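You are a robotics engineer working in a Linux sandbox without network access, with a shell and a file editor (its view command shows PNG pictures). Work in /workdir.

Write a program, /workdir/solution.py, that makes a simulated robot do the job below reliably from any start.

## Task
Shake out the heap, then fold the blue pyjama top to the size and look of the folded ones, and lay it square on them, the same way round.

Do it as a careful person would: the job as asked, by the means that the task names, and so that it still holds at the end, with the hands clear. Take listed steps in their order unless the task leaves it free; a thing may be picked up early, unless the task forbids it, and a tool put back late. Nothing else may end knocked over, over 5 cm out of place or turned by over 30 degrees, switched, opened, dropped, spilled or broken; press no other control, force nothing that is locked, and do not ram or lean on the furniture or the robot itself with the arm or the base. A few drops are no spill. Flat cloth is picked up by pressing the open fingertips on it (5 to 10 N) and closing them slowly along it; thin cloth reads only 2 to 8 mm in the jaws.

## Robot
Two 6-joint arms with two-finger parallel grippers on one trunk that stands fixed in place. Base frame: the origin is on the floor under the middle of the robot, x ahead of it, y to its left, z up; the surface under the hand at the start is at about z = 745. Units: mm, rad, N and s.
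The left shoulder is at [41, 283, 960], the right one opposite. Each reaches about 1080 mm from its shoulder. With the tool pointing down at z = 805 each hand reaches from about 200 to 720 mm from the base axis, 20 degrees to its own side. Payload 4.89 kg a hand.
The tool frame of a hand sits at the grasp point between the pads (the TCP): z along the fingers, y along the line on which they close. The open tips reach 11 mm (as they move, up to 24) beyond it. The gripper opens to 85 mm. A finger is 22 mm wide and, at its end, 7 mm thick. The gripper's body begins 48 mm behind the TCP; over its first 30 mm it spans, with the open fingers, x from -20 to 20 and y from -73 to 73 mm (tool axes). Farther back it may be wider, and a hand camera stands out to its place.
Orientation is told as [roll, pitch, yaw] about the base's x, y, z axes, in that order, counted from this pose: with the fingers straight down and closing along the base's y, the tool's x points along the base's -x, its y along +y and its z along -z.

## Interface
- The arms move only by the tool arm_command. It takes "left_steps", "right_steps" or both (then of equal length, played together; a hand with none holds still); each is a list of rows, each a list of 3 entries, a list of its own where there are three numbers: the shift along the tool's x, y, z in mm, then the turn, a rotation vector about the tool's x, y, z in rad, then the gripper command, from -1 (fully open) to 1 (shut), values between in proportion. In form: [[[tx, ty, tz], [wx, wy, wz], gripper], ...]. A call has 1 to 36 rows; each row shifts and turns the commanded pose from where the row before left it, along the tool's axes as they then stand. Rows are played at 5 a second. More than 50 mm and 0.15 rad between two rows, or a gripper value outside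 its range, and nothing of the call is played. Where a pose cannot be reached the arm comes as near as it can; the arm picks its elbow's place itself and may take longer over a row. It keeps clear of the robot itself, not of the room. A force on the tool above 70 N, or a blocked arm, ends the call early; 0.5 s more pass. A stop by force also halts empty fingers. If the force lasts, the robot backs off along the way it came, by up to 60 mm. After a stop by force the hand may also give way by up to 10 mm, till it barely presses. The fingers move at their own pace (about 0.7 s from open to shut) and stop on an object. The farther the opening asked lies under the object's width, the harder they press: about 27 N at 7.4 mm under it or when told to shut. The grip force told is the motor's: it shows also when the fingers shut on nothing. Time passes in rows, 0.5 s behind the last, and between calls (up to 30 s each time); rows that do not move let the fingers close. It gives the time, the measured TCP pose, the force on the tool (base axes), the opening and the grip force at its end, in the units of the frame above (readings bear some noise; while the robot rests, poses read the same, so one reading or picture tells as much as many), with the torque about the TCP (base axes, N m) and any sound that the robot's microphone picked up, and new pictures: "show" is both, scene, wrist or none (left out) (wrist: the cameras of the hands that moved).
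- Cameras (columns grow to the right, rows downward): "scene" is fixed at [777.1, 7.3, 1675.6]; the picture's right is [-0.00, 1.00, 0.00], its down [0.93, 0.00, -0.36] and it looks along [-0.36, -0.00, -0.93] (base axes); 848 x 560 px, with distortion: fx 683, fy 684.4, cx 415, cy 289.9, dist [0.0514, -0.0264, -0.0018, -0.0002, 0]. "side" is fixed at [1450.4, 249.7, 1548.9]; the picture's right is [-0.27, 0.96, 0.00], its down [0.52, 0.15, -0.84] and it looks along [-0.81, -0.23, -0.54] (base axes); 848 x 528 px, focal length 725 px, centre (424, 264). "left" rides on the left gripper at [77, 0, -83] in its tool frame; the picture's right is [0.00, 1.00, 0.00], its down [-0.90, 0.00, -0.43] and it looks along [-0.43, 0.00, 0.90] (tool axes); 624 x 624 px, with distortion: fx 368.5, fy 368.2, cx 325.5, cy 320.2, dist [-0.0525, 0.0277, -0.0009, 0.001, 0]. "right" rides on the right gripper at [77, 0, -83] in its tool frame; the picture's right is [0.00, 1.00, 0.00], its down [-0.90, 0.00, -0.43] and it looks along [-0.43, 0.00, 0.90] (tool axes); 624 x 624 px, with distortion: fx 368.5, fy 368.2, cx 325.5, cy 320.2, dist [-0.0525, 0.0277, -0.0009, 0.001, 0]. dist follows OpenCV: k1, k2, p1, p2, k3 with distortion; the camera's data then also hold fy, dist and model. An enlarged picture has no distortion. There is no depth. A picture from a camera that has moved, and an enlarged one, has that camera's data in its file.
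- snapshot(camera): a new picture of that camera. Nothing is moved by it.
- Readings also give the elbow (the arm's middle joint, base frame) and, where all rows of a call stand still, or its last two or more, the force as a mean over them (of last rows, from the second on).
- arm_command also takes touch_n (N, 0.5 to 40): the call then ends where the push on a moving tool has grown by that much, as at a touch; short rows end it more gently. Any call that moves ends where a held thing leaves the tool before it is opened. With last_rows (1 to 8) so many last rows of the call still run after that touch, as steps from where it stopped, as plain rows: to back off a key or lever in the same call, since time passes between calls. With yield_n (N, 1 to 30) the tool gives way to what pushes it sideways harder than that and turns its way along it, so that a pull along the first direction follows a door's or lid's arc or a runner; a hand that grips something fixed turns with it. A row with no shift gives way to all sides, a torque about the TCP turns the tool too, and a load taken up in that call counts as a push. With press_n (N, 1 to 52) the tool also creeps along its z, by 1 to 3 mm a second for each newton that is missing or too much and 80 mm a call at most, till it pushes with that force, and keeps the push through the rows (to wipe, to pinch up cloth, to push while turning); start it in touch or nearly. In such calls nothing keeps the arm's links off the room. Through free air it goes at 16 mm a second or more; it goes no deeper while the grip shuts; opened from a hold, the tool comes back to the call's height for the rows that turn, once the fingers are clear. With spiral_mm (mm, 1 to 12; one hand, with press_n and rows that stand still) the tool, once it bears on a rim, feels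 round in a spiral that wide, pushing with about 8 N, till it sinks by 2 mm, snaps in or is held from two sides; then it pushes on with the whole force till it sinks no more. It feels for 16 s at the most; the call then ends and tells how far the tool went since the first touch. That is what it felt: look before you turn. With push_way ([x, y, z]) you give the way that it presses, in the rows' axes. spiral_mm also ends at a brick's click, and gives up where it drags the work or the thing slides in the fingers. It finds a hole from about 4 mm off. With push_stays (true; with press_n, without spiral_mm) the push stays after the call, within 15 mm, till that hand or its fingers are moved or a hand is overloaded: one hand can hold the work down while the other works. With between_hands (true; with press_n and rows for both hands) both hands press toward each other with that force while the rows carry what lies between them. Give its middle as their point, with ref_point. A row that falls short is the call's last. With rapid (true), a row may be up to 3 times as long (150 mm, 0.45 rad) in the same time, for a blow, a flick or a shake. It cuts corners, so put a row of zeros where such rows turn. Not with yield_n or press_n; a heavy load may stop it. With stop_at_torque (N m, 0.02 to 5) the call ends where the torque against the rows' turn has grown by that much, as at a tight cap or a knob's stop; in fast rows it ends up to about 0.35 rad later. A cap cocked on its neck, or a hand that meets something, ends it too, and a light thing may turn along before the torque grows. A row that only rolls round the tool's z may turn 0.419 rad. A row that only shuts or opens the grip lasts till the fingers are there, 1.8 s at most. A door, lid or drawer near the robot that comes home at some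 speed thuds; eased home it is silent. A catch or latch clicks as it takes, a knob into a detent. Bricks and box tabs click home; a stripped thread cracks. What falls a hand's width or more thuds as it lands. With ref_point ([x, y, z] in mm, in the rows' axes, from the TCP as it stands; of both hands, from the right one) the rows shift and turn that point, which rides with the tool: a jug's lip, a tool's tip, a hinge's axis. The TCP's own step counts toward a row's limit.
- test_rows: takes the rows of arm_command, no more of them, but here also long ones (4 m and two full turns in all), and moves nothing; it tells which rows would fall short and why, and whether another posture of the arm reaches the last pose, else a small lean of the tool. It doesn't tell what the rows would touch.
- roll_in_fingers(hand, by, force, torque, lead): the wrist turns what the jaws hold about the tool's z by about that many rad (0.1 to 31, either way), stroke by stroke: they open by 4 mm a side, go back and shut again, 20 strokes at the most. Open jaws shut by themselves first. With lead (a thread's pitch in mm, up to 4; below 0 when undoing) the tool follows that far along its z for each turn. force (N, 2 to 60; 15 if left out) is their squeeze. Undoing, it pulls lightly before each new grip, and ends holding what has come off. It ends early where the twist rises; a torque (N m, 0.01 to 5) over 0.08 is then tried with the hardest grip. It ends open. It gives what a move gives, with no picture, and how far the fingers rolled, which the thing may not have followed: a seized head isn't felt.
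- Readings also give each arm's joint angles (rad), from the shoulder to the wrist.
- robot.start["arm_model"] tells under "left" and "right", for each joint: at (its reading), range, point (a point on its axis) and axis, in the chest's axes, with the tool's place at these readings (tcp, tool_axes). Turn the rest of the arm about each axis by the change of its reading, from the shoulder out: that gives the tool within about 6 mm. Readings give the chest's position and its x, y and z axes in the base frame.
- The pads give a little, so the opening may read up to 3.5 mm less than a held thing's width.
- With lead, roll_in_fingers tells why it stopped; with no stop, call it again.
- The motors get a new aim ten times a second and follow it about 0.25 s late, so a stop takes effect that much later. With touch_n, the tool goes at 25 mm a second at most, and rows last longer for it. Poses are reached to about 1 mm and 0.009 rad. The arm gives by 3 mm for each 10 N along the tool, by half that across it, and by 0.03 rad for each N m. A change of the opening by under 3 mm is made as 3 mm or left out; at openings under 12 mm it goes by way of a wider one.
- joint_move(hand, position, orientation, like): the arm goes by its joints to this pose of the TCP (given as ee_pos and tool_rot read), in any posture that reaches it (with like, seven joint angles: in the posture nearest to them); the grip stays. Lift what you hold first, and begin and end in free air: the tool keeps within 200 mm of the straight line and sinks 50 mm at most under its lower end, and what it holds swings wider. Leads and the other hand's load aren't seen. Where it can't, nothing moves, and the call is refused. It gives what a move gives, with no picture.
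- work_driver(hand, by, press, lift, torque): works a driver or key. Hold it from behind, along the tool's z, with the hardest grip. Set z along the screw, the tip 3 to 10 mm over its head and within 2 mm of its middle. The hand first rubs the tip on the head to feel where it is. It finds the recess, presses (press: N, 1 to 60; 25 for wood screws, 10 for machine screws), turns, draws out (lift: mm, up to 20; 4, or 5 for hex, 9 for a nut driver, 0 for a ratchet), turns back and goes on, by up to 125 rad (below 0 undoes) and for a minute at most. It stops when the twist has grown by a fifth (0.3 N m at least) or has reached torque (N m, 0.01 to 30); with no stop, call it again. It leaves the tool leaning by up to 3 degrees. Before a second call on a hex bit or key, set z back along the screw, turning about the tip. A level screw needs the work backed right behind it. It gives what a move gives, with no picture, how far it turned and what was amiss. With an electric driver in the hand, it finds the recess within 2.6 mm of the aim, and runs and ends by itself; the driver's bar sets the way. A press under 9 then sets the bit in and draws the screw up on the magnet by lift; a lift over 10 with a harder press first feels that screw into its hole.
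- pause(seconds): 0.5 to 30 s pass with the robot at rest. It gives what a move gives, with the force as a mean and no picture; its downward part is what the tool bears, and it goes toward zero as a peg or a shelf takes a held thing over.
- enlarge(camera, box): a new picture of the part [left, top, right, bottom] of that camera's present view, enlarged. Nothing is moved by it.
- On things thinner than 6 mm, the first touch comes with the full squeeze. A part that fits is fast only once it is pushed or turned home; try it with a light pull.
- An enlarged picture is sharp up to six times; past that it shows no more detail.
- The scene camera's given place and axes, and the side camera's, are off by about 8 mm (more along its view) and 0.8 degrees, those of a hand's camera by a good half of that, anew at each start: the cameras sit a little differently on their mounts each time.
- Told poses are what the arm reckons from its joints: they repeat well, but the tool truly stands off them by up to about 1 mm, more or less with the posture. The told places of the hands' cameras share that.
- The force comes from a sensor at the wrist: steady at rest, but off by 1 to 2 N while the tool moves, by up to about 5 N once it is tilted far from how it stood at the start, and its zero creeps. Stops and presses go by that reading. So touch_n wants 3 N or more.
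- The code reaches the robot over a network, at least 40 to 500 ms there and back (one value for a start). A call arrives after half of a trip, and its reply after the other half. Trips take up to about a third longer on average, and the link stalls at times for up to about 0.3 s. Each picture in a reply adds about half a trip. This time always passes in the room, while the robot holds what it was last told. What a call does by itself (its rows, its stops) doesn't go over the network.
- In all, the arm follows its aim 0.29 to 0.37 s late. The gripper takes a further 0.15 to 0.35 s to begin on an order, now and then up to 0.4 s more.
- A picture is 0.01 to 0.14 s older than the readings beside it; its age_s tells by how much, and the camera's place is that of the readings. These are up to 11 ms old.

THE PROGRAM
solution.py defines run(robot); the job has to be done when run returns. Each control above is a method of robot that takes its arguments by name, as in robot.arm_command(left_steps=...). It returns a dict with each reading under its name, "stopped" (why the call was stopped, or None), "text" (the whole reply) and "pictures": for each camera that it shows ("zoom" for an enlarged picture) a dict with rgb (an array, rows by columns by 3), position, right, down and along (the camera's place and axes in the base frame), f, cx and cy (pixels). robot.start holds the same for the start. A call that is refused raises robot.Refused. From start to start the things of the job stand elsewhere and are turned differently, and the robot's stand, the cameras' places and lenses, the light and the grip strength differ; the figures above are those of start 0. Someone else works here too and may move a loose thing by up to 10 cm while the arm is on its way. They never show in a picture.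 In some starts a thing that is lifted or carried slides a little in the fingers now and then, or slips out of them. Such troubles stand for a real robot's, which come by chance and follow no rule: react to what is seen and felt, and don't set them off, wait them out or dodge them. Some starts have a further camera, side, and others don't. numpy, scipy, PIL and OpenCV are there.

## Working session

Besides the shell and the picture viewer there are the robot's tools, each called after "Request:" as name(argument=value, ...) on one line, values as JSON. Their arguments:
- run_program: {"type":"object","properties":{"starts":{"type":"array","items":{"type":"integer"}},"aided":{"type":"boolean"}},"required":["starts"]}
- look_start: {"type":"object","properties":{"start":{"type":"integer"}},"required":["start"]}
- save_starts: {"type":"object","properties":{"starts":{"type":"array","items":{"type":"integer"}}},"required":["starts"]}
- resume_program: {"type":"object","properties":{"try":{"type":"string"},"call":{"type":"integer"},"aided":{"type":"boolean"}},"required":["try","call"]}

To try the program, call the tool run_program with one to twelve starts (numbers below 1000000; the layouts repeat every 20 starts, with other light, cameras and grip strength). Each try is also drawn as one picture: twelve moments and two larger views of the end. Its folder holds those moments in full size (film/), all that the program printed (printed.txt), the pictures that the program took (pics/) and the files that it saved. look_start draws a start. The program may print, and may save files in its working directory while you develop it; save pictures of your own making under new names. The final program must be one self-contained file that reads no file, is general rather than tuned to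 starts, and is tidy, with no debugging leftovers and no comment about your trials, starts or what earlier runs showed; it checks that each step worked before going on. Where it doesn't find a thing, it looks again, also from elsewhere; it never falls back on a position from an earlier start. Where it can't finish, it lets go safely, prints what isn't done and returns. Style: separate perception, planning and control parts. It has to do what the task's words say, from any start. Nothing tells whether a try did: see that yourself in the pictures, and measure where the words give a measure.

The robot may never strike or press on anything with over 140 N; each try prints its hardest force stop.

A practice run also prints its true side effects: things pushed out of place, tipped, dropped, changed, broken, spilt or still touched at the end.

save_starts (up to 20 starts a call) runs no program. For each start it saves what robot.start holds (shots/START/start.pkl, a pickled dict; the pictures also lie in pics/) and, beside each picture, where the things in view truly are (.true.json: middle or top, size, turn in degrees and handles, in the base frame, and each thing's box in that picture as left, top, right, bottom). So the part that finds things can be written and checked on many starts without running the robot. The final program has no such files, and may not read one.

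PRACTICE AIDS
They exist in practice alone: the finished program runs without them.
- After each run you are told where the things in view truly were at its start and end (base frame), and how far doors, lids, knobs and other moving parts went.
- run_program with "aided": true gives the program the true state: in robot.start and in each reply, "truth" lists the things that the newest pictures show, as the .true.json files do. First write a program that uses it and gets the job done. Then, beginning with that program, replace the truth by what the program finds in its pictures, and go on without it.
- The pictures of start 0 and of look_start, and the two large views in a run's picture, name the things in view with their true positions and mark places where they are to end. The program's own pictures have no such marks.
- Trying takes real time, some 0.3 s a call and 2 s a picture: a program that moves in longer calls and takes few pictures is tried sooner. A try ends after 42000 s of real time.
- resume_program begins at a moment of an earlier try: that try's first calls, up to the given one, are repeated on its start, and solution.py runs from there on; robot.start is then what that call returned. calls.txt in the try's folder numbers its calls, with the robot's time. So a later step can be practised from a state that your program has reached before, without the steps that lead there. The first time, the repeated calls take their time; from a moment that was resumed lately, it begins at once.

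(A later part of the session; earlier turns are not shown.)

Request:
run_program(starts=[2,22,42,62,0,20], aided=true)

```text
start 2: the program ran to its end; ended at 101 s after 45 calls; force stops 0; side effects: none; picture: runs/007_start2/film.png
truly, at the start (base frame, mm): blue pyjama top middle [743.0, -206.0, 777.0], its own corners (two of the hem, then the upper outer ends) [[672.0, -156.0, 747.0], [740.0, -198.0, 746.0], [707.0, -310.0, 746.0], [755.0, -113.0, 746.0]], the middle of its top edge [786.0, -289.0, 747.0], 21% lying open; folded pyjama top middle [544.0, 21.0, 776.0], turned 143.0 degrees; folded pyjama top middle [536.0, 20.0, 755.0], turned 140.0 degrees
truly, at the end (base frame, mm): blue pyjama top middle [537.0, -5.0, 782.0], its own corners (two of the hem, then the upper outer ends) [[724.0, 20.0, 747.0], [501.0, 184.0, 747.0], [402.0, 24.0, 747.0], [505.0, -102.0, 762.0]], the middle of its top edge [502.0, -137.0, 747.0], 51% lying open
, 2.5, -1.3] w2.9 f45.2
hang own [[873.0, 145.0, 1198.0], [869.0, -151.0, 1199.0], [811.0, -202.0, 882.0], [846.0, 205.0, 886.0]] neck [826.0, 0.0, 820.0] open 0.17 topz 1215.0
laid t 42.9 real 1929 l: [838.6, 428.4, 782.8] F[-0.7, -2.9, 0.2] w2.9 f44.8 r: [631.2, 222.0, 784.2] F[3.5, 0.3, -0.8] w2.9 f44.9
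look t 49.0 real 2027 l: [639.0, 256.9, 1231.2] F[0.6, -0.1, 0.1] w28.1 f0.1 r: [640.0, -43.6, 1229.9] F[-0.1, 0.1, -1.5] w28.1 f0.1
flat own [[864.0, 413.0, 772.0], [653.0, 202.0, 765.0], [780.0, -13.0, 752.0], [1052.0, 263.0, 748.0]] neck [898.0, 109.0, 747.0] open 0.71 topz 785.0 corners [[767.0, -14.0, 757.0], [1072.0, 256.0, 747.0], [845.0, 436.0, 750.0], [627.0, 227.0, 762.0]] pile []
L 242.61595166023193 W 298.4811551840417
  pinched t 56.6 real 2191 l: [694.6, 237.2, 773.2] F[0.6, 1.3, 7.9] w4.3 f44.5 r: [805.0, 79.8, 772.3] F[-0.4, -0.7, 7.5] w3.1 f45.2
line hang t 59.6 real 2294 l: [742.2, 274.7, 1141.1] F[0.4, -0.7, 0.0] w4.0 f45.1 r: [855.9, 111.8, 1141.3] F[0.2, -0.3, -2.7] w3.1 f44.9
hang own [[779.0, 308.0, 878.0], [717.0, 250.0, 1115.0], [860.0, 106.0, 1020.0], [874.0, 155.0, 774.0]] neck [910.0, 43.0, 979.0] open 0.16 topz 1133.0
flap down t 64.8 real 2469 l: [909.2, -102.5, 941.1] F[0.4, -1.9, 0.3] w4.0 f44.8 r: [811.6, -275.9, 939.9] F[0.3, 0.2, -0.7] w3.1 f44.3
draped t 68.1 real 2553 l: [719.5, 7.7, 781.9] F[0.4, -1.7, 3.6] w3.6 f44.8 r: [618.1, -164.3, 782.2] F[2.5, -1.5, -1.5] w3.1 f44.6
look t 75.4 real 2623 l: [623.3, 84.4, 1230.2] F[0.5, -0.3, -0.3] w27.6 f0.1 r: [623.6, -214.7, 1230.3] F[0.4, -0.3, -0.9] w28.1 f0.0
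strip own [[876.0, -88.0, 747.0], [697.0, 25.0, 748.0], [699.0, -215.0, 750.0], [656.0, -131.0, 746.0]] neck [719.0, -318.0, 751.0] open 0.42 topz 791.0 corners [[741.0, -325.0, 756.0], [896.0, -38.0, 780.0], [712.0, 37.0, 759.0], [602.0, -271.0, 760.0]] pile []
  pinched t 84.5 real 2777 l: [741.2, -8.4, 775.5] F[2.0, -0.7, 6.9] w4.3 f44.7 r: [865.8, -79.8, 777.7] F[0.5, -0.3, 7.1] w4.0 f44.6
fold hang t 88.8 real 2886 l: [401.9, -43.5, 1074.1] F[-0.3, -0.1, 0.1] w4.0 f45.2 r: [518.4, -135.2, 1072.9] F[0.2, -0.2, -0.6] w4.0 f45.4
look t 100.1 real 3293 l: [414.8, 159.8, 1229.9] F[0.3, 0.2, -0.2] w28.1 f0.0 r: [414.2, -139.0, 1230.3] F[0.1, -0.3, -1.1] w28.1 f0.0
end own [[724.0, 20.0, 747.0], [501.0, 184.0, 747.0], [402.0, 24.0, 747.0], [505.0, -102.0, 762.0]] neck [502.0, -137.0, 747.0] open 0.51 topz 819.0 corners [[564.0, -188.0, 754.0], [724.0, 20.0, 747.0], [508.0, 186.0, 756.0], [373.0, -69.0, 748.0]] pile []

start 22: the program ran to its end; ended at 108 s after 46 calls; force stops 0; side effects: none; picture: runs/007_start22/film.png
truly, at the start (base frame, mm): blue pyjama top middle [743.0, -206.0, 777.0], its own corners (two of the hem, then the upper outer ends) [[672.0, -156.0, 747.0], [740.0, -198.0, 746.0], [707.0, -310.0, 746.0], [755.0, -113.0, 746.0]], the middle of its top edge [786.0, -289.0, 747.0], 21% lying open; folded pyjama top middle [544.0, 21.0, 776.0], turned 143.0 degrees
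truly, at the end (base frame, mm): blue pyjama top middle [853.0, 218.0, 753.0], its own corners (two of the hem, then the upper outer ends) [[844.0, 389.0, 751.0], [653.0, 191.0, 754.0], [849.0, 37.0, 773.0], [1058.0, 288.0, 747.0]], the middle of its top edge [956.0, 123.0, 747.0], 71% lying open
hand out of reach, approached as far as the arm can: row 17 (row 17: the arm would meet the other arm; short by 17.0 mm and 0.035 rad)', 'right hand out of reach, approached as far as the arm can: row 17 (row 17: the arm would meet the other arm; short by 8.0 mm and 0.052 rad)']
  short right 111 [843.   64.1 887.3] [866.  76. 779.] ['left hand out of reach, approached as far as the arm can: row 17 (row 17: the arm would meet the other arm; short by 17.0 mm and 0.035 rad)', 'right hand out of reach, approached as far as the arm can: row 17 (row 17: the arm would meet the other arm; short by 8.0 mm and 0.052 rad)']
  pinched t 64.4 real 2317 l: [702.2, 208.5, 882.6] F[0.6, -0.1, -0.5] w0.0 f35.6 r: [845.7, 62.1, 876.3] F[-0.1, 1.8, 1.0] w0.0 f35.3
line hang t 68.0 real 2333 l: [740.8, 252.9, 1145.6] F[0.4, 0.7, -0.1] w0.0 f35.6 r: [915.0, 113.1, 1145.1] F[-0.1, -0.1, 0.7] w0.0 f35.0
hang own [[844.0, 389.0, 751.0], [653.0, 191.0, 754.0], [849.0, 37.0, 773.0], [1058.0, 288.0, 747.0]] neck [956.0, 123.0, 747.0] open 0.71 topz 779.0
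flap down t 74.4 real 2358 l: [704.6, 30.0, 981.2] F[-0.2, -0.1, -1.1] w0.0 f35.4 r: [570.5, -145.7, 979.2] F[0.0, 0.7, 0.7] w0.0 f34.8
draped t 78.1 real 2378 l: [528.6, 163.9, 822.2] F[1.4, -0.8, -0.3] w0.0 f35.1 r: [395.0, -14.6, 821.6] F[0.3, 2.1, 1.3] w0.0 f35.0
look t 86.0 real 2403 l: [410.2, 159.1, 1230.2] F[0.9, 0.2, -0.5] w28.1 f0.0 r: [407.0, -142.0, 1230.1] F[-0.2, -0.4, 0.0] w28.1 f0.0
strip own [[844.0, 389.0, 751.0], [653.0, 191.0, 754.0], [849.0, 37.0, 773.0], [1058.0, 288.0, 747.0]] neck [956.0, 123.0, 747.0] open 0.71 topz 779.0 corners [[833.0, -6.0, 749.0], [1069.0, 292.0, 753.0], [820.0, 435.0, 750.0], [623.0, 216.0, 756.0]] pile []
  pinched t 94.6 real 2434 l: [536.1, 127.2, 805.9] F[-3.1, 1.3, 12.3] w0.0 f34.6 r: [648.6, 40.8, 805.9] F[-1.0, -0.2, 2.2] w0.0 f34.9
  peeled t 96.1 real 2441 l: [528.1, 123.0, 866.3] F[-0.5, 0.4, -1.5] w0.0 f35.1 r: [646.5, 34.2, 867.8] F[0.0, 0.5, -0.6] w0.0 f35.2
  tucked t 99.0 real 2455 l: [555.2, 158.5, 819.5] F[1.5, 0.9, 1.5] w0.0 f35.3 r: [673.0, 68.8, 818.9] F[0.3, 0.3, 0.1] w0.0 f35.3
look t 106.6 real 2478 l: [414.2, 159.7, 1230.4] F[0.9, -0.3, -0.3] w28.1 f0.0 r: [413.2, -139.5, 1230.2] F[0.3, 0.0, 0.7] w28.1 f0.1
end own [[844.0, 389.0, 751.0], [653.0, 191.0, 754.0], [849.0, 37.0, 773.0], [1058.0, 288.0, 747.0]] neck [956.0, 123.0, 747.0] open 0.71 topz 779.0 corners [[833.0, -6.0, 749.0], [1069.0, 292.0, 753.0], [820.0, 435.0, 750.0], [623.0, 216.0, 756.0]] pile []

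start 42: the program ran to its end; ended at 110 s after 56 calls; force stops 0; side effects: none; picture: runs/007_start42/film.png
truly, at the start (base frame, mm): blue pyjama top middle [743.0, -206.0, 777.0], its own corners (two of the hem, then the upper outer ends) [[672.0, -156.0, 747.0], [740.0, -198.0, 746.0], [707.0, -310.0, 746.0], [755.0, -114.0, 746.0]], the middle of its top edge [786.0, -289.0, 747.0], 21% lying open; folded pyjama top middle [544.0, 21.0, 776.0], turned 143.0 degrees; folded pyjama top middle [536.0, 20.0, 755.0], turned 140.0 degrees
truly, at the end (base frame, mm): blue pyjama top middle [569.0, 12.0, 791.0], its own corners (two of the hem, then the upper outer ends) [[702.0, 61.0, 753.0], [494.0, 111.0, 788.0], [521.0, 62.0, 787.0], [725.0, -32.0, 746.0]], the middle of its top edge [540.0, -125.0, 756.0], 39% lying open
-0.2, 1.2, 6.7] w3.6 f28.6
line hang t 56.2 real 2216 l: [729.1, 261.8, 1142.4] F[1.1, -1.5, -0.5] w4.5 f28.5 r: [841.2, 106.6, 1140.7] F[-0.4, 2.0, -1.4] w3.6 f29.3
hang own [[788.0, 314.0, 907.0], [703.0, 231.0, 1145.0], [879.0, 90.0, 1067.0], [857.0, 215.0, 772.0]] neck [892.0, 53.0, 936.0] open 0.2 topz 1151.0
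flap down t 61.2 real 2355 l: [904.9, -106.2, 937.9] F[-1.6, 0.1, -0.9] w4.5 f29.3 r: [811.3, -272.1, 941.2] F[1.1, 1.3, -0.5] w3.6 f28.7
draped t 64.3 real 2467 l: [716.7, 4.4, 782.0] F[-1.6, -0.1, 0.1] w4.5 f28.6 r: [620.3, -162.4, 782.3] F[1.8, 1.6, -1.1] w3.6 f28.6
look t 69.9 real 2525 l: [623.3, 86.9, 1230.4] F[-1.0, 0.8, -0.6] w28.3 f0.0 r: [623.0, -214.2, 1230.0] F[0.4, -0.2, -0.4] w28.3 f0.0
strip own [[876.0, -77.0, 746.0], [685.0, 26.0, 768.0], [626.0, -234.0, 769.0], [745.0, -109.0, 746.0]] neck [716.0, -294.0, 747.0] open 0.39 topz 796.0 corners [[732.0, -310.0, 759.0], [905.0, -80.0, 756.0], [701.0, 35.0, 754.0], [601.0, -212.0, 760.0]] pile []
  pinched t 80.1 real 2766 l: [745.4, -5.4, 775.3] F[3.7, -2.3, 7.8] w5.9 f7.2 r: [867.1, -76.4, 776.5] F[-4.6, 2.7, 6.5] w7.6 f18.1
  peeled t 82.0 real 2834 l: [735.9, -11.3, 791.6] F[6.4, -3.1, -0.2] w3.6 f29.1 r: [862.7, -85.5, 792.3] F[-6.0, 3.1, -0.2] w7.3 f16.9
  tucked t 84.5 real 2911 l: [743.7, 1.0, 779.3] F[11.2, -4.4, -1.0] w3.6 f28.5 r: [868.9, -71.0, 779.7] F[-12.4, 3.7, 3.6] w7.3 f17.0
  short right 9 [868.6 -55.2 848.3] [862. -49. 851.] []
look t 91.9 real 3145 l: [623.8, 81.6, 1230.4] F[-0.9, 0.6, -0.6] w28.3 f0.1 r: [619.0, -217.7, 1230.3] F[0.6, -0.1, -0.2] w28.0 f0.1
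packet own [[878.0, -73.0, 746.0], [688.0, 23.0, 770.0], [626.0, -234.0, 769.0], [748.0, -108.0, 746.0]] neck [716.0, -294.0, 747.0] open 0.4 topz 795.0 corners [[732.0, -311.0, 759.0], [897.0, -41.0, 760.0], [704.0, 31.0, 755.0], [602.0, -212.0, 758.0]] pile []
  pinched t 98.9 real 3341 l: [685.0, -83.7, 771.9] F[2.5, -0.2, 8.3] w5.3 f28.9 r: [826.1, -164.5, 771.9] F[-2.0, -0.4, 9.6] w0.8 f28.9
carry t 102.0 real 3507 l: [485.6, 79.9, 952.2] F[1.1, -0.9, -0.8] w4.8 f28.7 r: [616.6, -20.0, 952.1] F[-0.2, 0.5, 0.1] w0.8 f28.7
look t 109.9 real 3717 l: [414.1, 159.0, 1230.3] F[-0.7, 0.4, -0.5] w40.0 f0.2 r: [413.4, -140.7, 1229.4] F[1.0, 0.2, -0.3] w39.5 f0.0
end own [[702.0, 61.0, 753.0], [494.0, 111.0, 788.0], [521.0, 62.0, 787.0], [725.0, -32.0, 746.0]] neck [540.0, -125.0, 756.0] open 0.39 topz 845.0 corners [[581.0, -139.0, 760.0], [710.0, 57.0, 747.0], [499.0, 165.0, 789.0], [439.0, 17.0, 793.0]] pile []

start 62: the program ran to its end; ended at 126 s after 64 calls; force stops 0; side effects: none; picture: runs/007_start62/film.png
truly, at the start (base frame, mm): blue pyjama top middle [743.0, -206.0, 777.0], its own corners (two of the hem, then the upper outer ends) [[672.0, -156.0, 747.0], [740.0, -198.0, 746.0], [707.0, -310.0, 746.0], [755.0, -114.0, 746.0]], the middle of its top edge [786.0, -289.0, 747.0], 21% lying open; folded pyjama top middle [544.0, 21.0, 776.0], turned 143.0 degrees; folded pyjama top middle [536.0, 20.0, 755.0], turned 140.0 degrees
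truly, at the end (base frame, mm): blue pyjama top middle [991.0, -161.0, 765.0], its own corners (two of the hem, then the upper outer ends) [[1185.0, -61.0, 747.0], [985.0, -64.0, 766.0], [945.0, -169.0, 752.0], [1005.0, -223.0, 746.0]], the middle of its top edge [899.0, -277.0, 751.0], 29% lying open
45.0, -169.0, 752.0], [1005.0, -223.0, 746.0]] neck [899.0, -277.0, 751.0] open 0.29 topz 822.0 corners [[909.0, -332.0, 760.0], [1185.0, -61.0, 747.0], [1006.0, -22.0, 752.0], [882.0, -264.0, 757.0]] pile []
  pinched t 77.5 real 2523 l: [888.7, -63.9, 770.8] F[-2.1, -0.4, 5.5] w0.0 f32.2 r: [766.3, -276.8, 768.6] F[-0.8, -0.1, 5.4] w0.0 f32.4
  peeled t 79.7 real 2530 l: [787.0, -2.2, 912.1] F[0.2, 0.1, 0.1] w0.0 f32.1 r: [662.3, -219.5, 911.9] F[0.6, 0.1, -0.8] w0.0 f32.5
  tucked t 82.5 real 2541 l: [897.7, -67.0, 778.1] F[0.3, 0.1, 0.5] w0.0 f32.2 r: [772.1, -283.3, 778.1] F[0.9, 1.6, 0.9] w0.0 f32.2
look t 88.2 real 2557 l: [624.3, 87.5, 1231.0] F[-0.1, -0.8, 0.7] w28.1 f0.1 r: [623.7, -213.0, 1230.9] F[-0.2, 0.3, 0.9] w28.1 f0.0
strip own [[1185.0, -61.0, 747.0], [985.0, -64.0, 766.0], [945.0, -169.0, 752.0], [1005.0, -223.0, 746.0]] neck [899.0, -277.0, 751.0] open 0.29 topz 822.0 corners [[909.0, -332.0, 760.0], [1185.0, -61.0, 747.0], [1006.0, -22.0, 752.0], [882.0, -264.0, 757.0]] pile []
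  pinched t 96.0 real 2581 l: [729.3, -28.1, 768.9] F[-1.3, 0.2, 6.3] w0.0 f34.7 r: [853.0, -101.4, 768.8] F[-1.2, -0.2, 5.5] w0.0 f35.3
  peeled t 97.8 real 2587 l: [692.1, -85.9, 852.7] F[0.0, 0.6, -0.1] w0.0 f34.7 r: [820.7, -160.7, 851.2] F[-0.1, -0.4, -0.6] w0.0 f34.4
  tucked t 100.5 real 2598 l: [728.4, -24.7, 778.2] F[-1.8, -1.1, 0.4] w0.0 f34.3 r: [856.0, -97.6, 778.5] F[-1.2, -2.3, -2.6] w0.0 f34.5
look t 108.2 real 2620 l: [607.2, 69.6, 1230.4] F[-0.2, -0.5, 0.1] w28.1 f0.1 r: [603.6, -231.3, 1229.7] F[-0.1, 0.7, 0.8] w28.1 f0.1
packet own [[1185.0, -61.0, 747.0], [985.0, -64.0, 766.0], [945.0, -169.0, 752.0], [1005.0, -223.0, 746.0]] neck [899.0, -277.0, 751.0] open 0.29 topz 822.0 corners [[909.0, -332.0, 760.0], [1185.0, -61.0, 747.0], [1006.0, -22.0, 752.0], [882.0, -264.0, 757.0]] pile []
  pinched t 114.3 real 2640 l: [668.5, -109.7, 768.9] F[-1.0, 0.4, 5.0] w0.0 f34.5 r: [812.0, -192.3, 769.9] F[0.7, -0.2, 0.4] w0.0 f25.1
carry t 117.6 real 2658 l: [484.8, 78.8, 954.6] F[0.1, -0.5, 0.2] w0.0 f34.8 r: [616.6, -18.7, 954.9] F[0.0, 0.5, -0.1] w0.0 f25.6
look t 125.7 real 2681 l: [414.4, 160.7, 1230.8] F[0.0, -0.8, 0.6] w39.9 f0.0 r: [414.1, -137.8, 1229.8] F[0.5, 0.1, 1.4] w39.9 f0.0
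end own [[1185.0, -61.0, 747.0], [985.0, -64.0, 766.0], [945.0, -169.0, 752.0], [1005.0, -223.0, 746.0]] neck [899.0, -277.0, 751.0] open 0.29 topz 822.0 corners [[909.0, -332.0, 760.0], [1185.0, -61.0, 747.0], [1006.0, -22.0, 752.0], [882.0, -264.0, 757.0]] pile []

start 0: the program ran to its end; ended at 121 s after 55 calls; force stops 0; side effects: none; picture: runs/007_start0/film.png
truly, at the start (base frame, mm): blue pyjama top middle [728.0, -218.0, 777.0], its own corners (two of the hem, then the upper outer ends) [[799.0, -268.0, 747.0], [731.0, -227.0, 746.0], [764.0, -114.0, 746.0], [716.0, -311.0, 746.0]], the middle of its top edge [684.0, -135.0, 747.0], 20% lying open; folded pyjama top middle [519.0, 32.0, 776.0], turned 129.0 degrees; folded pyjama top middle [511.0, 32.0, 755.0], turned 126.0 degrees
truly, at the end (base frame, mm): blue pyjama top middle [551.0, 35.0, 787.0], its own corners (two of the hem, then the upper outer ends) [[552.0, -101.0, 747.0], [711.0, 121.0, 747.0], [441.0, 170.0, 705.0], [605.0, -37.0, 787.0]], the middle of its top edge [423.0, -40.0, 783.0], 44% lying open
0.0, 752.0], [325.0, 29.0, 750.0], [546.0, -165.0, 755.0]] pile []
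L 387.60095459118776 W 277.85247884444004
  pinched t 62.1 real 2312 l: [740.0, 73.8, 771.7] F[-1.0, 0.3, 7.0] w4.0 f27.0 r: [456.1, -109.2, 771.3] F[-1.0, -0.6, 5.8] w0.0 f18.7
  peeled t 64.5 real 2404 l: [671.1, 180.1, 917.7] F[0.2, 0.5, 0.8] w4.0 f26.9 r: [384.3, -6.2, 958.7] F[-0.1, -0.3, -0.4] w0.0 f19.5
  tucked t 67.9 real 2502 l: [744.3, 70.1, 778.7] F[0.9, 1.0, 0.1] w4.0 f26.6 r: [457.3, -115.3, 818.5] F[1.4, 0.8, 1.3] w0.0 f19.8
look t 77.1 real 2574 l: [435.7, 186.1, 1229.4] F[-0.6, -0.9, 0.8] w28.0 f0.1 r: [436.1, -116.5, 1229.8] F[0.7, -0.2, -0.6] w28.0 f0.0
side1 own [[755.0, 124.0, 747.0], [632.0, 267.0, 746.0], [389.0, 115.0, 645.0], [602.0, -70.0, 746.0]] neck [393.0, -56.0, 747.0] open 0.65 topz 820.0 corners [[767.0, 73.0, 759.0], [627.0, 273.0, 754.0], [329.0, 39.0, 742.0], [514.0, -118.0, 756.0]] pile []
  pinched t 85.1 real 2660 l: [636.8, 225.8, 772.1] F[-0.6, 0.0, 7.5] w3.2 f26.6 r: [360.0, 31.8, 797.5] F[0.2, -0.3, 0.7] w0.0 f21.0
  peeled t 87.4 real 2724 l: [709.4, 122.3, 916.8] F[-0.6, 0.2, 1.4] w3.2 f26.9 r: [429.0, -72.8, 961.0] F[-0.4, -0.3, 0.0] w0.0 f22.4
  tucked t 90.0 real 2785 l: [634.9, 233.5, 778.2] F[-2.3, -2.1, 0.8] w3.2 f27.2 r: [354.8, 36.3, 818.6] F[-1.5, -1.1, -0.6] w0.0 f21.3
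look t 97.4 real 2850 l: [436.2, 185.5, 1229.7] F[-0.6, -0.8, 0.1] w28.0 f0.1 r: [437.2, -113.7, 1230.1] F[0.2, 0.2, -0.7] w28.0 f0.0
side-1 own [[754.0, 123.0, 747.0], [675.0, 218.0, 752.0], [447.0, 175.0, 706.0], [602.0, -70.0, 746.0]] neck [398.0, -40.0, 747.0] open 0.56 topz 825.0 corners [[538.0, -119.0, 753.0], [766.0, 70.0, 755.0], [653.0, 246.0, 763.0], [354.0, -3.0, 747.0]] pile []
  pinched t 108.3 real 3151 l: [523.7, 126.0, 812.1] F[-0.6, 1.3, 7.4] w0.0 f20.6 r: [602.4, 5.1, 812.4] F[-1.5, -1.2, 6.9] w3.6 f3.2
  peeled t 110.5 real 3264 l: [436.4, 59.9, 995.3] F[0.0, 0.1, 0.2] w0.0 f21.1 r: [518.9, -62.1, 994.6] F[0.3, -0.2, -0.6] w2.0 f26.8
  tucked t 113.3 real 3365 l: [568.0, 166.3, 819.2] F[0.4, 1.1, -0.7] w0.0 f21.4 r: [651.7, 44.1, 819.6] F[-0.9, -0.3, 2.8] w2.0 f27.0
look t 120.1 real 3474 l: [390.9, 165.8, 1230.5] F[-0.1, 0.1, 0.6] w28.0 f0.0 r: [387.7, -135.1, 1229.6] F[0.8, 0.1, -0.3] w28.0 f0.1
end own [[552.0, -101.0, 747.0], [711.0, 121.0, 747.0], [441.0, 170.0, 705.0], [605.0, -37.0, 787.0]] neck [423.0, -40.0, 783.0] open 0.44 topz 834.0 corners [[608.0, -87.0, 780.0], [716.0, 130.0, 752.0], [443.0, 186.0, 711.0], [377.0, -14.0, 771.0]] pile []

start 20: the program ran to its end; ended at 115 s after 48 calls; force stops 0; side effects: none; picture: runs/007_start20/film.png
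truly, at the start (base frame, mm): blue pyjama top middle [728.0, -218.0, 777.0], its own corners (two of the hem, then the upper outer ends) [[799.0, -268.0, 747.0], [731.0, -227.0, 746.0], [764.0, -114.0, 746.0], [716.0, -311.0, 746.0]], the middle of its top edge [684.0, -135.0, 747.0], 20% lying open; folded pyjama top middle [519.0, 32.0, 776.0], turned 129.0 degrees; folded pyjama top middle [511.0, 32.0, 755.0], turned 126.0 degrees
truly, at the end (base frame, mm): blue pyjama top middle [511.0, 12.0, 797.0], its own corners (two of the hem, then the upper outer ends) [[583.0, -76.0, 747.0], [552.0, 104.0, 788.0], [475.0, 95.0, 832.0], [624.0, -61.0, 785.0]], the middle of its top edge [494.0, -1.0, 799.0], 32% lying open
0.6 real 2439 l: [902.2, 149.0, 771.7] F[0.5, -1.5, 7.8] w6.0 f11.0 r: [773.6, 74.0, 771.8] F[1.5, 1.2, 6.1] w4.8 f6.8
  short left 78 [908.4 100.9 813.7] [921.  34. 775.] ['left hand out of reach, approached as far as the arm can: row 4 (row 4: the arm would meet the other arm; short by 16.0 mm and 0.07 rad)']
side folded t 63.3 real 2517 l: [908.4, 100.9, 813.7] F[7.4, 1.5, -0.4] w4.8 f26.8 r: [775.8, 66.5, 774.6] F[-5.1, -1.0, -0.9] w4.1 f6.0
  short left 11 [ 633.2  144.1 1224.4] [ 640.  150. 1230.] []
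  short right 11 [ 648.3 -145.2 1234.8] [ 640. -150. 1230.] []
look t 69.3 real 2572 l: [633.2, 144.1, 1224.4] F[0.2, 0.5, -0.4] w28.1 f0.0 r: [648.3, -145.2, 1234.8] F[0.3, 0.4, 0.0] w28.1 f0.1
side1 own [[735.0, -146.0, 755.0], [755.0, 104.0, 759.0], [907.0, 173.0, 763.0], [976.0, -224.0, 762.0]] neck [1012.0, 13.0, 747.0] open 0.75 topz 780.0 corners [[970.0, -235.0, 753.0], [1000.0, 141.0, 748.0], [699.0, 128.0, 755.0], [698.0, -177.0, 756.0]] pile []
  pinched t 80.0 real 2771 l: [747.1, -128.1, 771.0] F[2.0, 0.1, 6.7] w4.8 f8.3 r: [958.5, -204.6, 772.2] F[-0.1, 1.9, 7.2] w4.1 f8.8
  short right 189 [ 949.8 -150.3  843.8] [919.  23. 775.] ['right hand out of reach, approached as far as the arm can: row 5 (row 5: the arm would meet the other arm; short by 25.0 mm and 0.052 rad)']
side folded t 82.2 real 2829 l: [749.3, -125.1, 773.1] F[-0.5, 0.6, 0.4] w4.4 f6.5 r: [949.8, -150.3, 843.8] F[0.2, -0.5, 0.2] w3.6 f8.6
look t 88.3 real 2885 l: [640.6, 150.1, 1229.2] F[-0.3, 0.0, -0.2] w28.4 f0.1 r: [639.6, -150.1, 1229.1] F[1.4, 0.0, -0.4] w27.5 f0.1
side-1 own [[740.0, -153.0, 752.0], [747.0, 98.0, 760.0], [906.0, 173.0, 763.0], [968.0, -210.0, 753.0]] neck [1015.0, 9.0, 747.0] open 0.75 topz 778.0 corners [[985.0, -219.0, 760.0], [999.0, 139.0, 749.0], [689.0, 117.0, 755.0], [707.0, -190.0, 752.0]] pile []
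  pinched t 99.2 real 3249 l: [965.1, 81.9, 772.3] F[0.2, -2.4, 7.4] w4.1 f26.1 r: [988.2, -62.7, 775.1] F[0.3, 1.3, 6.7] w4.4 f5.1
strip hang t 104.0 real 3464 l: [510.5, 116.5, 1091.4] F[1.2, -1.3, 0.0] w3.6 f26.8 r: [601.3, 4.3, 1089.7] F[-0.9, 1.5, 0.0] w4.1 f3.9
look t 114.2 real 3692 l: [389.1, 165.3, 1230.6] F[-0.7, 0.3, -0.5] w28.1 f0.0 r: [389.2, -134.3, 1229.7] F[0.8, 0.4, -0.5] w28.1 f0.0
end own [[583.0, -76.0, 747.0], [552.0, 104.0, 788.0], [475.0, 95.0, 832.0], [624.0, -61.0, 785.0]] neck [494.0, -1.0, 799.0] open 0.32 topz 837.0 corners [[632.0, -70.0, 765.0], [487.0, 160.0, 800.0], [377.0, 46.0, 794.0], [500.0, -112.0, 794.0]] pile []
```

```bash
cd /workdir; ls; ls runs; ls runs/007_start2 runs/007_start2/pics; wc -l dev/*
```

```text
dev
pics
runs
shots
solution.py
start0
002_start0
003_start0
003_start1
003_start10
003_start11
003_start2
003_start3
003_start4
003_start5
003_start6
003_start7
003_start8
003_start9
004_start0
004_start1
004_start2
004_start3
004_start5
004_start7
005_start0
006_start1
007_start0
007_start2
007_start20
007_start22
007_start42
007_start62
runs/007_start2:
calls.txt
end.pkl
film
film.png
flat.pkl
pics
printed.txt
solution.py
strip.pkl

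runs/007_start2/pics:
000_left.json
000_left.png
000_right.json
000_right.png
000_scene.json
000_scene.png
000_side.json
000_side.png
002_right.json
002_right.png
005_side.json
005_side.png
007_left.json
007_left.png
014_left.json
014_left.png
017_left.json
017_left.png
017_right.json
017_right.png
020_left.json
020_left.png
020_right.json
020_right.png
020_scene.json
020_scene.png
021_side.json
021_side.png
026_left.json
026_left.png
026_right.json
026_right.png
026_scene.json
026_scene.png
027_zoom.json
027_zoom.png
028_zoom.json
028_zoom.png
030_left.json
030_left.png
030_right.json
030_right.png
032_left.json
032_left.png
032_right.json
032_right.png
032_scene.json
032_scene.png
033_side.json
033_side.png
036_scene.json
036_scene.png
037_side.json
037_side.png
038_left.json
038_left.png
038_right.json
038_right.png
038_scene.json
038_scene.png
041_left.json
041_left.png
041_right.json
041_right.png
041_scene.json
041_scene.png
042_zoom.json
042_zoom.png
043_zoom.json
043_zoom.png
046_left.json
046_left.png
046_right.json
046_right.png
047_left.json
047_left.png
047_right.json
047_right.png
047_scene.json
047_scene.png
048_side.json
048_side.png
053_left.json
053_left.png
053_right.json
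053_right.png
053_scene.json
053_scene.png
054_zoom.json
054_zoom.png
055_zoom.json
055_zoom.png
   15 dev/e1.py
    8 dev/e2.py
   68 dev/e3.py
  106 dev/e4.py
    4 dev/e5.py
   37 dev/fake.py
   16 dev/geo.py
  210 dev/lib.py
    2 dev/mk.sh
   15 dev/mont.py
  481 total
```

```bash
cd /workdir; cat dev/geo.py dev/lib.py
```

```text
import numpy as np, cv2, pickle, json
def project(pic,P):
    P=np.asarray(P,float); d=P-np.asarray(pic['position'])
    z=d@np.asarray(pic['along']); zz=np.maximum(z,1e-3)
    x=d@np.asarray(pic['right'])/zz; y=d@np.asarray(pic['down'])/zz
    r2=x*x+y*y
    ok=(z>1)&(r2<2.0)
    if pic.get('dist') is not None:
        k1,k2,p1,p2,k3=pic['dist']; g=1+k1*r2+k2*r2**2+k3*r2**3
        x,y=x*g+2*p1*x*y+p2*(r2+2*x*x), y*g+p1*(r2+2*y*y)+2*p2*x*y
    u=pic['cx']+pic['f']*x; v=pic['cy']+pic.get('fy',pic['f'])*y
    return np.where(ok,u,-1e4),np.where(ok,v,-1e4)
def ortho(pic,z=745,x0=200,x1=1500,y0=-900,y1=800,s=2):
    X,Y=np.meshgrid(np.arange(x1,x0,-s),np.arange(y1,y0,-s),indexing='ij')
    u,v=project(pic,np.stack([X,Y,np.full(X.shape,z)],-1))
    return cv2.remap(np.asarray(pic['rgb']),u.astype('f4'),v.astype('f4'),cv2.INTER_LINEAR)
import numpy as np, cv2, time, pickle, os
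from scipy.spatial.transform import Rotation as Rot
R0=np.diag([-1.,1.,-1.])
def rpy2R(rpy): return Rot.from_euler('xyz',rpy).as_matrix()@R0
def R2rpy(R): return Rot.from_matrix(R@R0).as_euler('xyz')
def down(yaw=0,tilt=0,toward=0):
    "yaw deg; fingers lean by tilt deg so that the tips point toward azimuth `toward`"
    a=np.radians(toward); ax=np.array([np.sin(a),-np.cos(a),0])
    return Rot.from_rotvec(ax*np.radians(tilt)).as_matrix()@rpy2R([0,0,np.radians(yaw)])
class Bot:
    def __init__(s,robot):
        s.r=robot; s.last=robot.start; s.grip={}
        for h in ('left','right'): s.grip[h]=-1. if s.last[h+'_grip_width']>80 else (1. if s.last[h+'_grip_width']<15 else 1-2*s.last[h+'_grip_width']/85)
    def pos(s,h): return np.array(s.last[h+'_ee_pos'],float)
    def rot(s,h): return rpy2R(s.last[h+'_tool_rot'])
    def rows(s,h,poses,grips=None):
        p,R=s.pos(h),s.rot(h); out=[]
        for i,(q,Q) in enumerate(poses):
            out.append([(R.T@(q-p)).tolist(),Rot.from_matrix(R.T@Q).as_rotvec().tolist(),float(s.grip[h] if grips is None else grips[i])]); p,R=q,Q
        return out
    def call(s,**k):
        t=time.time(); s.last=s.r.arm_command(**k)
        if s.last['stopped']: print('  STOP',s.last['stopped'])
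        return s.last
    def path(s,paths,**k):
        "paths: hand -> list of (p,R), equal lengths"
        n=len(next(iter(paths.values())))
        show=k.pop('show','none')
        for i in range(0,n,36):
            s.call(**{h+'_steps':s.rows(h,p[i:i+36]) for h,p in paths.items()},show=show if i+36>=n else 'none',**k)
            if s.last['stopped']: break
        return s.last
    def move(s,step=40,turn=0.13,hold=0,**tg):
        k={a:tg.pop(a) for a in list(tg) if a not in('left','right')}
        ways={}
        for h,w in tg.items():
            if isinstance(w,tuple): w=[w]
            p,R=s.pos(h),s.rot(h); l=[(p,R)]
            for q,Q in w:
                l.append((np.array(q,float) if q is not None else l[-1][0],Q if Q is not None else l[-1][1]))
            ways[h]=l
        m=len(next(iter(ways.values()))); paths={h:[] for h in ways}
        for j in range(1,m):
            n=1
            for h,l in ways.items():
                n=max(n,int(np.ceil(np.linalg.norm(l[j][0]-l[j-1][0])/step)),int(np.ceil(Rot.from_matrix(l[j-1][1].T@l[j][1]).magnitude()/turn)))
            for h,l in ways.items():
                w=Rot.from_matrix(l[j-1][1].T@l[j][1]).as_rotvec()
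                for i in range(1,n+1):
                    paths[h].append((l[j-1][0]+(l[j][0]-l[j-1][0])*i/n,l[j-1][1]@Rot.from_rotvec(w*i/n).as_matrix()))
        for h in paths: paths[h]+= [paths[h][-1]]*hold
        s.path(paths,**k)
        for h,l in ways.items():
            e=np.linalg.norm(s.pos(h)-l[-1][0])
            if e>5 and not k.get('touch_n'): print('  short',h,round(e),s.pos(h),l[-1][0])
        return s.last
    def setgrip(s,n=1,**tg):
        k={a:tg.pop(a) for a in list(tg) if a not in('left','right')}
        k.setdefault('show','none')
        st={h+'_steps':[[[0,0,0],[0,0,0],float(g)] for g in np.linspace(s.grip[h],v,n+1)[1:]] for h,v in tg.items()}
        s.grip.update(tg)
        return s.call(**st,**k)
    def info(s,tag=''):
        l=s.last
        print(tag,'t',l['time_s'],'real',round(time.time()-T0),*[f"{h[0]}: {l[h+'_ee_pos']} F{l[h+'_ft_force']} w{l[h+'_grip_width']} f{l[h+'_finger_force']}" for h in('left','right')],flush=True)
    def snap(s,c,name=None):
        r=s.r.snapshot(camera=c); p=r['pictures'][c]
        s.truth=r.get('truth')
        if name: pickle.dump((p,r.get('truth')),open(name+'.pkl','wb'))
        return p
T0=time.time()
def top(truth):
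    th=truth['things'] if isinstance(truth,dict) else truth
    return [t for t in th if t['name'].startswith('blue')][0]
BASE={'left':np.array([60.,420.]),'right':np.array([60.,-420.])}
SG={'left':1,'right':-1}
def stretch_of(h,p,R):
    z=R[:,2]; W=np.asarray(p,float)-242*z; d=W[:2]-BASE[h]; D=np.linalg.norm(d)
    a=np.arctan2(d[1],d[0])+SG[h]*np.arcsin(min(1,134/D))
    e=np.array([np.cos(a),np.sin(a),0]); n=np.array([-np.sin(a),np.cos(a),0])
    w=np.cross(z,n); w/=np.linalg.norm(w)
    W1=W-100*w
    return np.hypot((W1[:2]-BASE[h])@e[:2],W1[2]-960)
def radial(h,p):
    d=np.asarray(p[:2],float)-BASE[h]
    return np.degrees(np.arctan2(d[1],d[0])+SG[h]*np.arcsin(134/np.linalg.norm(d)))
def fit(h,p,yaw,lim=800,t0=0):
    az=radial(h,p)
    for t in range(t0,100,2):
        R=down(yaw,t,az)
        if stretch_of(h,p,R)<=lim: return (np.array(p,float),R)
    print('  no reach',h,p)
    t=min(range(0,100,2),key=lambda t:stretch_of(h,p,down(yaw,t,az)))
    return (np.array(p,float),down(yaw,t,az))
def g_of(w): return 1-2*w/85
TZ=745.
def pinch(b,tg,opening=40,force=7,n=4,wait=4,jig=0.0,z0=36):
    "tg: hand -> (xy, R)"
    for h in tg: b.grip[h]=g_of(opening)
    b.move(step=49,turn=.145,**{h:[(np.r_[xy,TZ+24]-R[:,2]*90,R),(np.r_[xy,TZ+24]-R[:,2]*(z0-24),R)] for h,(xy,R) in tg.items()}); b.info('  over')
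    gs=[g_of(opening)]*wait+list(np.linspace(g_of(opening),1,n+1)[1:])+[1]
    b.call(**{h+'_steps':[[[jig*(-1)**i,0,0],[0,0,0],float(g)] for i,g in enumerate(gs)] for h in tg},press_n=force,show='wrist')
    for h in tg: b.grip[h]=1
    b.info('  pinched')
def shake(b,hands,vec,n=2,settle=3):
    vec=np.array(vec,float)
    seq=[vec,vec*0]*n+[vec*0]*settle
    b.path({h:[(b.pos(h)+v,b.rot(h)) for v in seq] for h in hands},rapid=True); b.info('  shaken')
def tell(b,tag,cams=('side',)):
    for c in cams: b.snap(c)
    try:
        t=top(b.truth); print(tag,'own',t['own_corners'],'neck',t['neck'],'open',t['lies_open'],'topz',t['top_z'],flush=True)
    except Exception as e: t=None; print(tag,'not in view')
    return t
def survey(b,name,hands=('left','right')):
    b.move(step=49,turn=.145,**{h:((600,SG[h]*150,1300),down(0,14,0)) for h in hands},hold=1,show='wrist'); b.info('survey')
    pickle.dump(b.last,open(name+'.pkl','wb'))
    t=top(b.last['truth']); print(name,'own',t['own_corners'],'neck',t['neck'],'open',t['lies_open'],'topz',t['top_z'],flush=True)
    return t
def release(b,hands,up=70):
    b.setgrip(**{h:g_of(40) for h in hands})
    b.move(**{h:(b.pos(h)+[0,0,up],None) for h in hands})
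def startno(): return int(os.getcwd().split('start')[-1].split('_')[0])
# ---------------- second generation primitives
def U(az): return np.array([np.cos(np.radians(az)),np.sin(np.radians(az)),0.])
def AZ(v): return float(np.degrees(np.arctan2(v[1],v[0])))
def wrap(a): return (a+180)%360-180
def lean(R,tilt,toward):
    a=np.radians(toward); return Rot.from_rotvec(np.array([np.sin(a),-np.cos(a),0])*np.radians(tilt)).as_matrix()@R
def ease(h,p,R,lim=803):
    if stretch_of(h,p,R)<=lim: return R
    az=radial(h,p); ts=np.arange(0,100,4.); v=[stretch_of(h,p,lean(R,t,az)) for t in ts]
    ok=[i for i,x in enumerate(v) if x<=lim]
    if not ok: return lean(R,ts[int(np.argmin(v))],az)
    i=ok[0]; return lean(R,ts[i]-4*(lim-v[i])/(v[i-1]-v[i]),az)
def glide(b,step=45,turn=.14,hold=0,**tg):
    "tg: hand -> list of (p,R nominal); leans the tool where the reach needs it"
    k={a:tg.pop(a) for a in list(tg) if a not in('left','right')}
    fine={}
    for h,w in tg.items():
        l=[(b.pos(h),b.rot(h))]+[(np.array(p,float),R) for p,R in w]; f=[l[0]]
        l=[l[0]]+[(p,ease(h,p,R)) for p,R in l[1:]]
        for (p,R),(q,Q) in zip(l,l[1:]):
            v=Rot.from_matrix(R.T@Q).as_rotvec()
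            for t in np.linspace(0,1,25)[1:]:
                x=p+(q-p)*t; f.append((x,ease(h,x,R@Rot.from_rotvec(v*t).as_matrix(),808)))
        fine[h]=f
    n=len(next(iter(fine.values())))
    cost=np.r_[0,np.cumsum([max(max(np.linalg.norm(f[i][0]-f[i-1][0])/step,Rot.from_matrix(f[i-1][1].T@f[i][1]).magnitude()/turn) for f in fine.values())+1e-6 for i in range(1,n)])]
    idx=np.interp(np.linspace(0,cost[-1],int(np.ceil(cost[-1]))+1)[1:],cost,np.arange(n))
    paths={}
    for h,f in fine.items():
        o=[]
        for x in idx:
            i=min(int(x),n-2); t=x-i; (p,R),(q,Q)=f[i],f[i+1]
            o.append((p+(q-p)*t,R@Rot.from_rotvec(Rot.from_matrix(R.T@Q).as_rotvec()*t).as_matrix()))
        paths[h]=o+[o[-1]]*hold
    b.path(paths,**k)
    for h in paths:
        e=np.linalg.norm(b.pos(h)-paths[h][-1][0])
        if e>6 and not k.get('touch_n'): print('  short',h,round(e),b.pos(h),paths[h][-1][0].round(),[l for l in b.last['text'].split('\n') if 'reach' in l or 'clear' in l])
def pinch2(b,tg,opening=40,force=7,above=70):
    "tg: hand -> (contact point xyz on the surface, R)"
    w={}
    for h,(p,R) in tg.items():
        b.grip[h]=g_of(opening); z=R[:,2]; t=np.arccos(min(1,-z[2]))
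        q=np.array(p,float)-z*22+[0,0,11*np.sin(t)+10]
        w[h]=[(q+[0,0,above],R),(q,R)]
    glide(b,step=49,turn=.147,**w)
    way=np.mean([R.T@[0,0,-1] for p,R in tg.values()],axis=0)
    gs=[g_of(opening)]*3+[1,1]
    b.call(**{h+'_steps':[[[0,0,0],[0,0,0],float(g)] for g in gs] for h in tg},press_n=force,push_way=(way/np.linalg.norm(way)).tolist(),show='wrist')
    for h in tg: b.grip[h]=1
    b.info('  pinched')
def grip_rot(h,p,close_az,near_yaw=0,lim=803):
    "closing along close_az; leans about the closing line where the reach needs it"
    yaw=near_yaw+(close_az-90-near_yaw+90)%180-90
    tw=yaw if abs(wrap(yaw-radial(h,p)))<90 else yaw+180
    best=None
    for t in range(0,52,2):
        R=down(yaw,t,tw); s=stretch_of(h,np.array(p,float)-R[:,2]*22+[0,0,8],R)
        if s<=lim: return R
        if best is None or s<best[0]: best=(s,R)
    print('  grip out of reach',h,p,best[0]); return best[1]
def letgo(b,hands,opening=28,back=45,up=30):
    for h in hands: b.grip[h]=g_of(opening)
    b.path({h:[(b.pos(h),b.rot(h))] for h in hands})
    glide(b,step=30,**{h:[(b.pos(h)-b.rot(h)[:,2]*back,b.rot(h)),(b.pos(h)-b.rot(h)[:,2]*back+[0,0,up],b.rot(h))] for h in hands})
def look(b,name,c,zoom=True):
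    c=np.array([c[0],c[1],TZ]); w={}
    for h in('left','right'):
        p=np.array([min(c[0]-130,640),c[1]*.5+SG[h]*150,1230.]); d=c-(p+[-77,0,83])
        az=AZ(d); el=np.degrees(np.arctan2(np.hypot(d[0],d[1]),-d[2]))
        w[h]=[(p,lean(down(0,-12,0),el,az))]
    glide(b,step=49,turn=.147,hold=1,show='both',**w); b.info('look')
    r=dict(b.last); r['zoom']={}
    t=top(b.last['truth']); print(name,'own',t['own_corners'],'neck',t['neck'],'open',t['lies_open'],'topz',t['top_z'],'corners',t['corners'],'pile',[(x['centre'],x['yaw']) for x in b.last['truth'] if 'yaw' in x],flush=True)
    if zoom:
        for h in('left','right'):
            u,v=project(b.last['pictures'][h],np.array(t['centre'])); u=float(np.clip(u,170,454)); v=float(np.clip(v,170,454))
            r['zoom'][h]=b.r.enlarge(camera=h,box=[int(u-170),int(v-170),int(u+170),int(v+170)])['pictures']['zoom']
    pickle.dump(r,open(name+'.pkl','wb'))
    return t
def variant(tag):
    for i in range(100):
        try: os.mkdir(f'/tmp/var_{tag}_{i}'); return i
        except FileExistsError: pass
def UV(u,v,z=TZ): return np.array([(u+v)/2**.5,(v-u)/2**.5,z])
def pile_of(truth):
    x=max([t for t in truth if 'yaw' in t],key=lambda t:t['centre'][2]); return np.array([*x['centre'][:2],786.]),x['yaw']+90
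```

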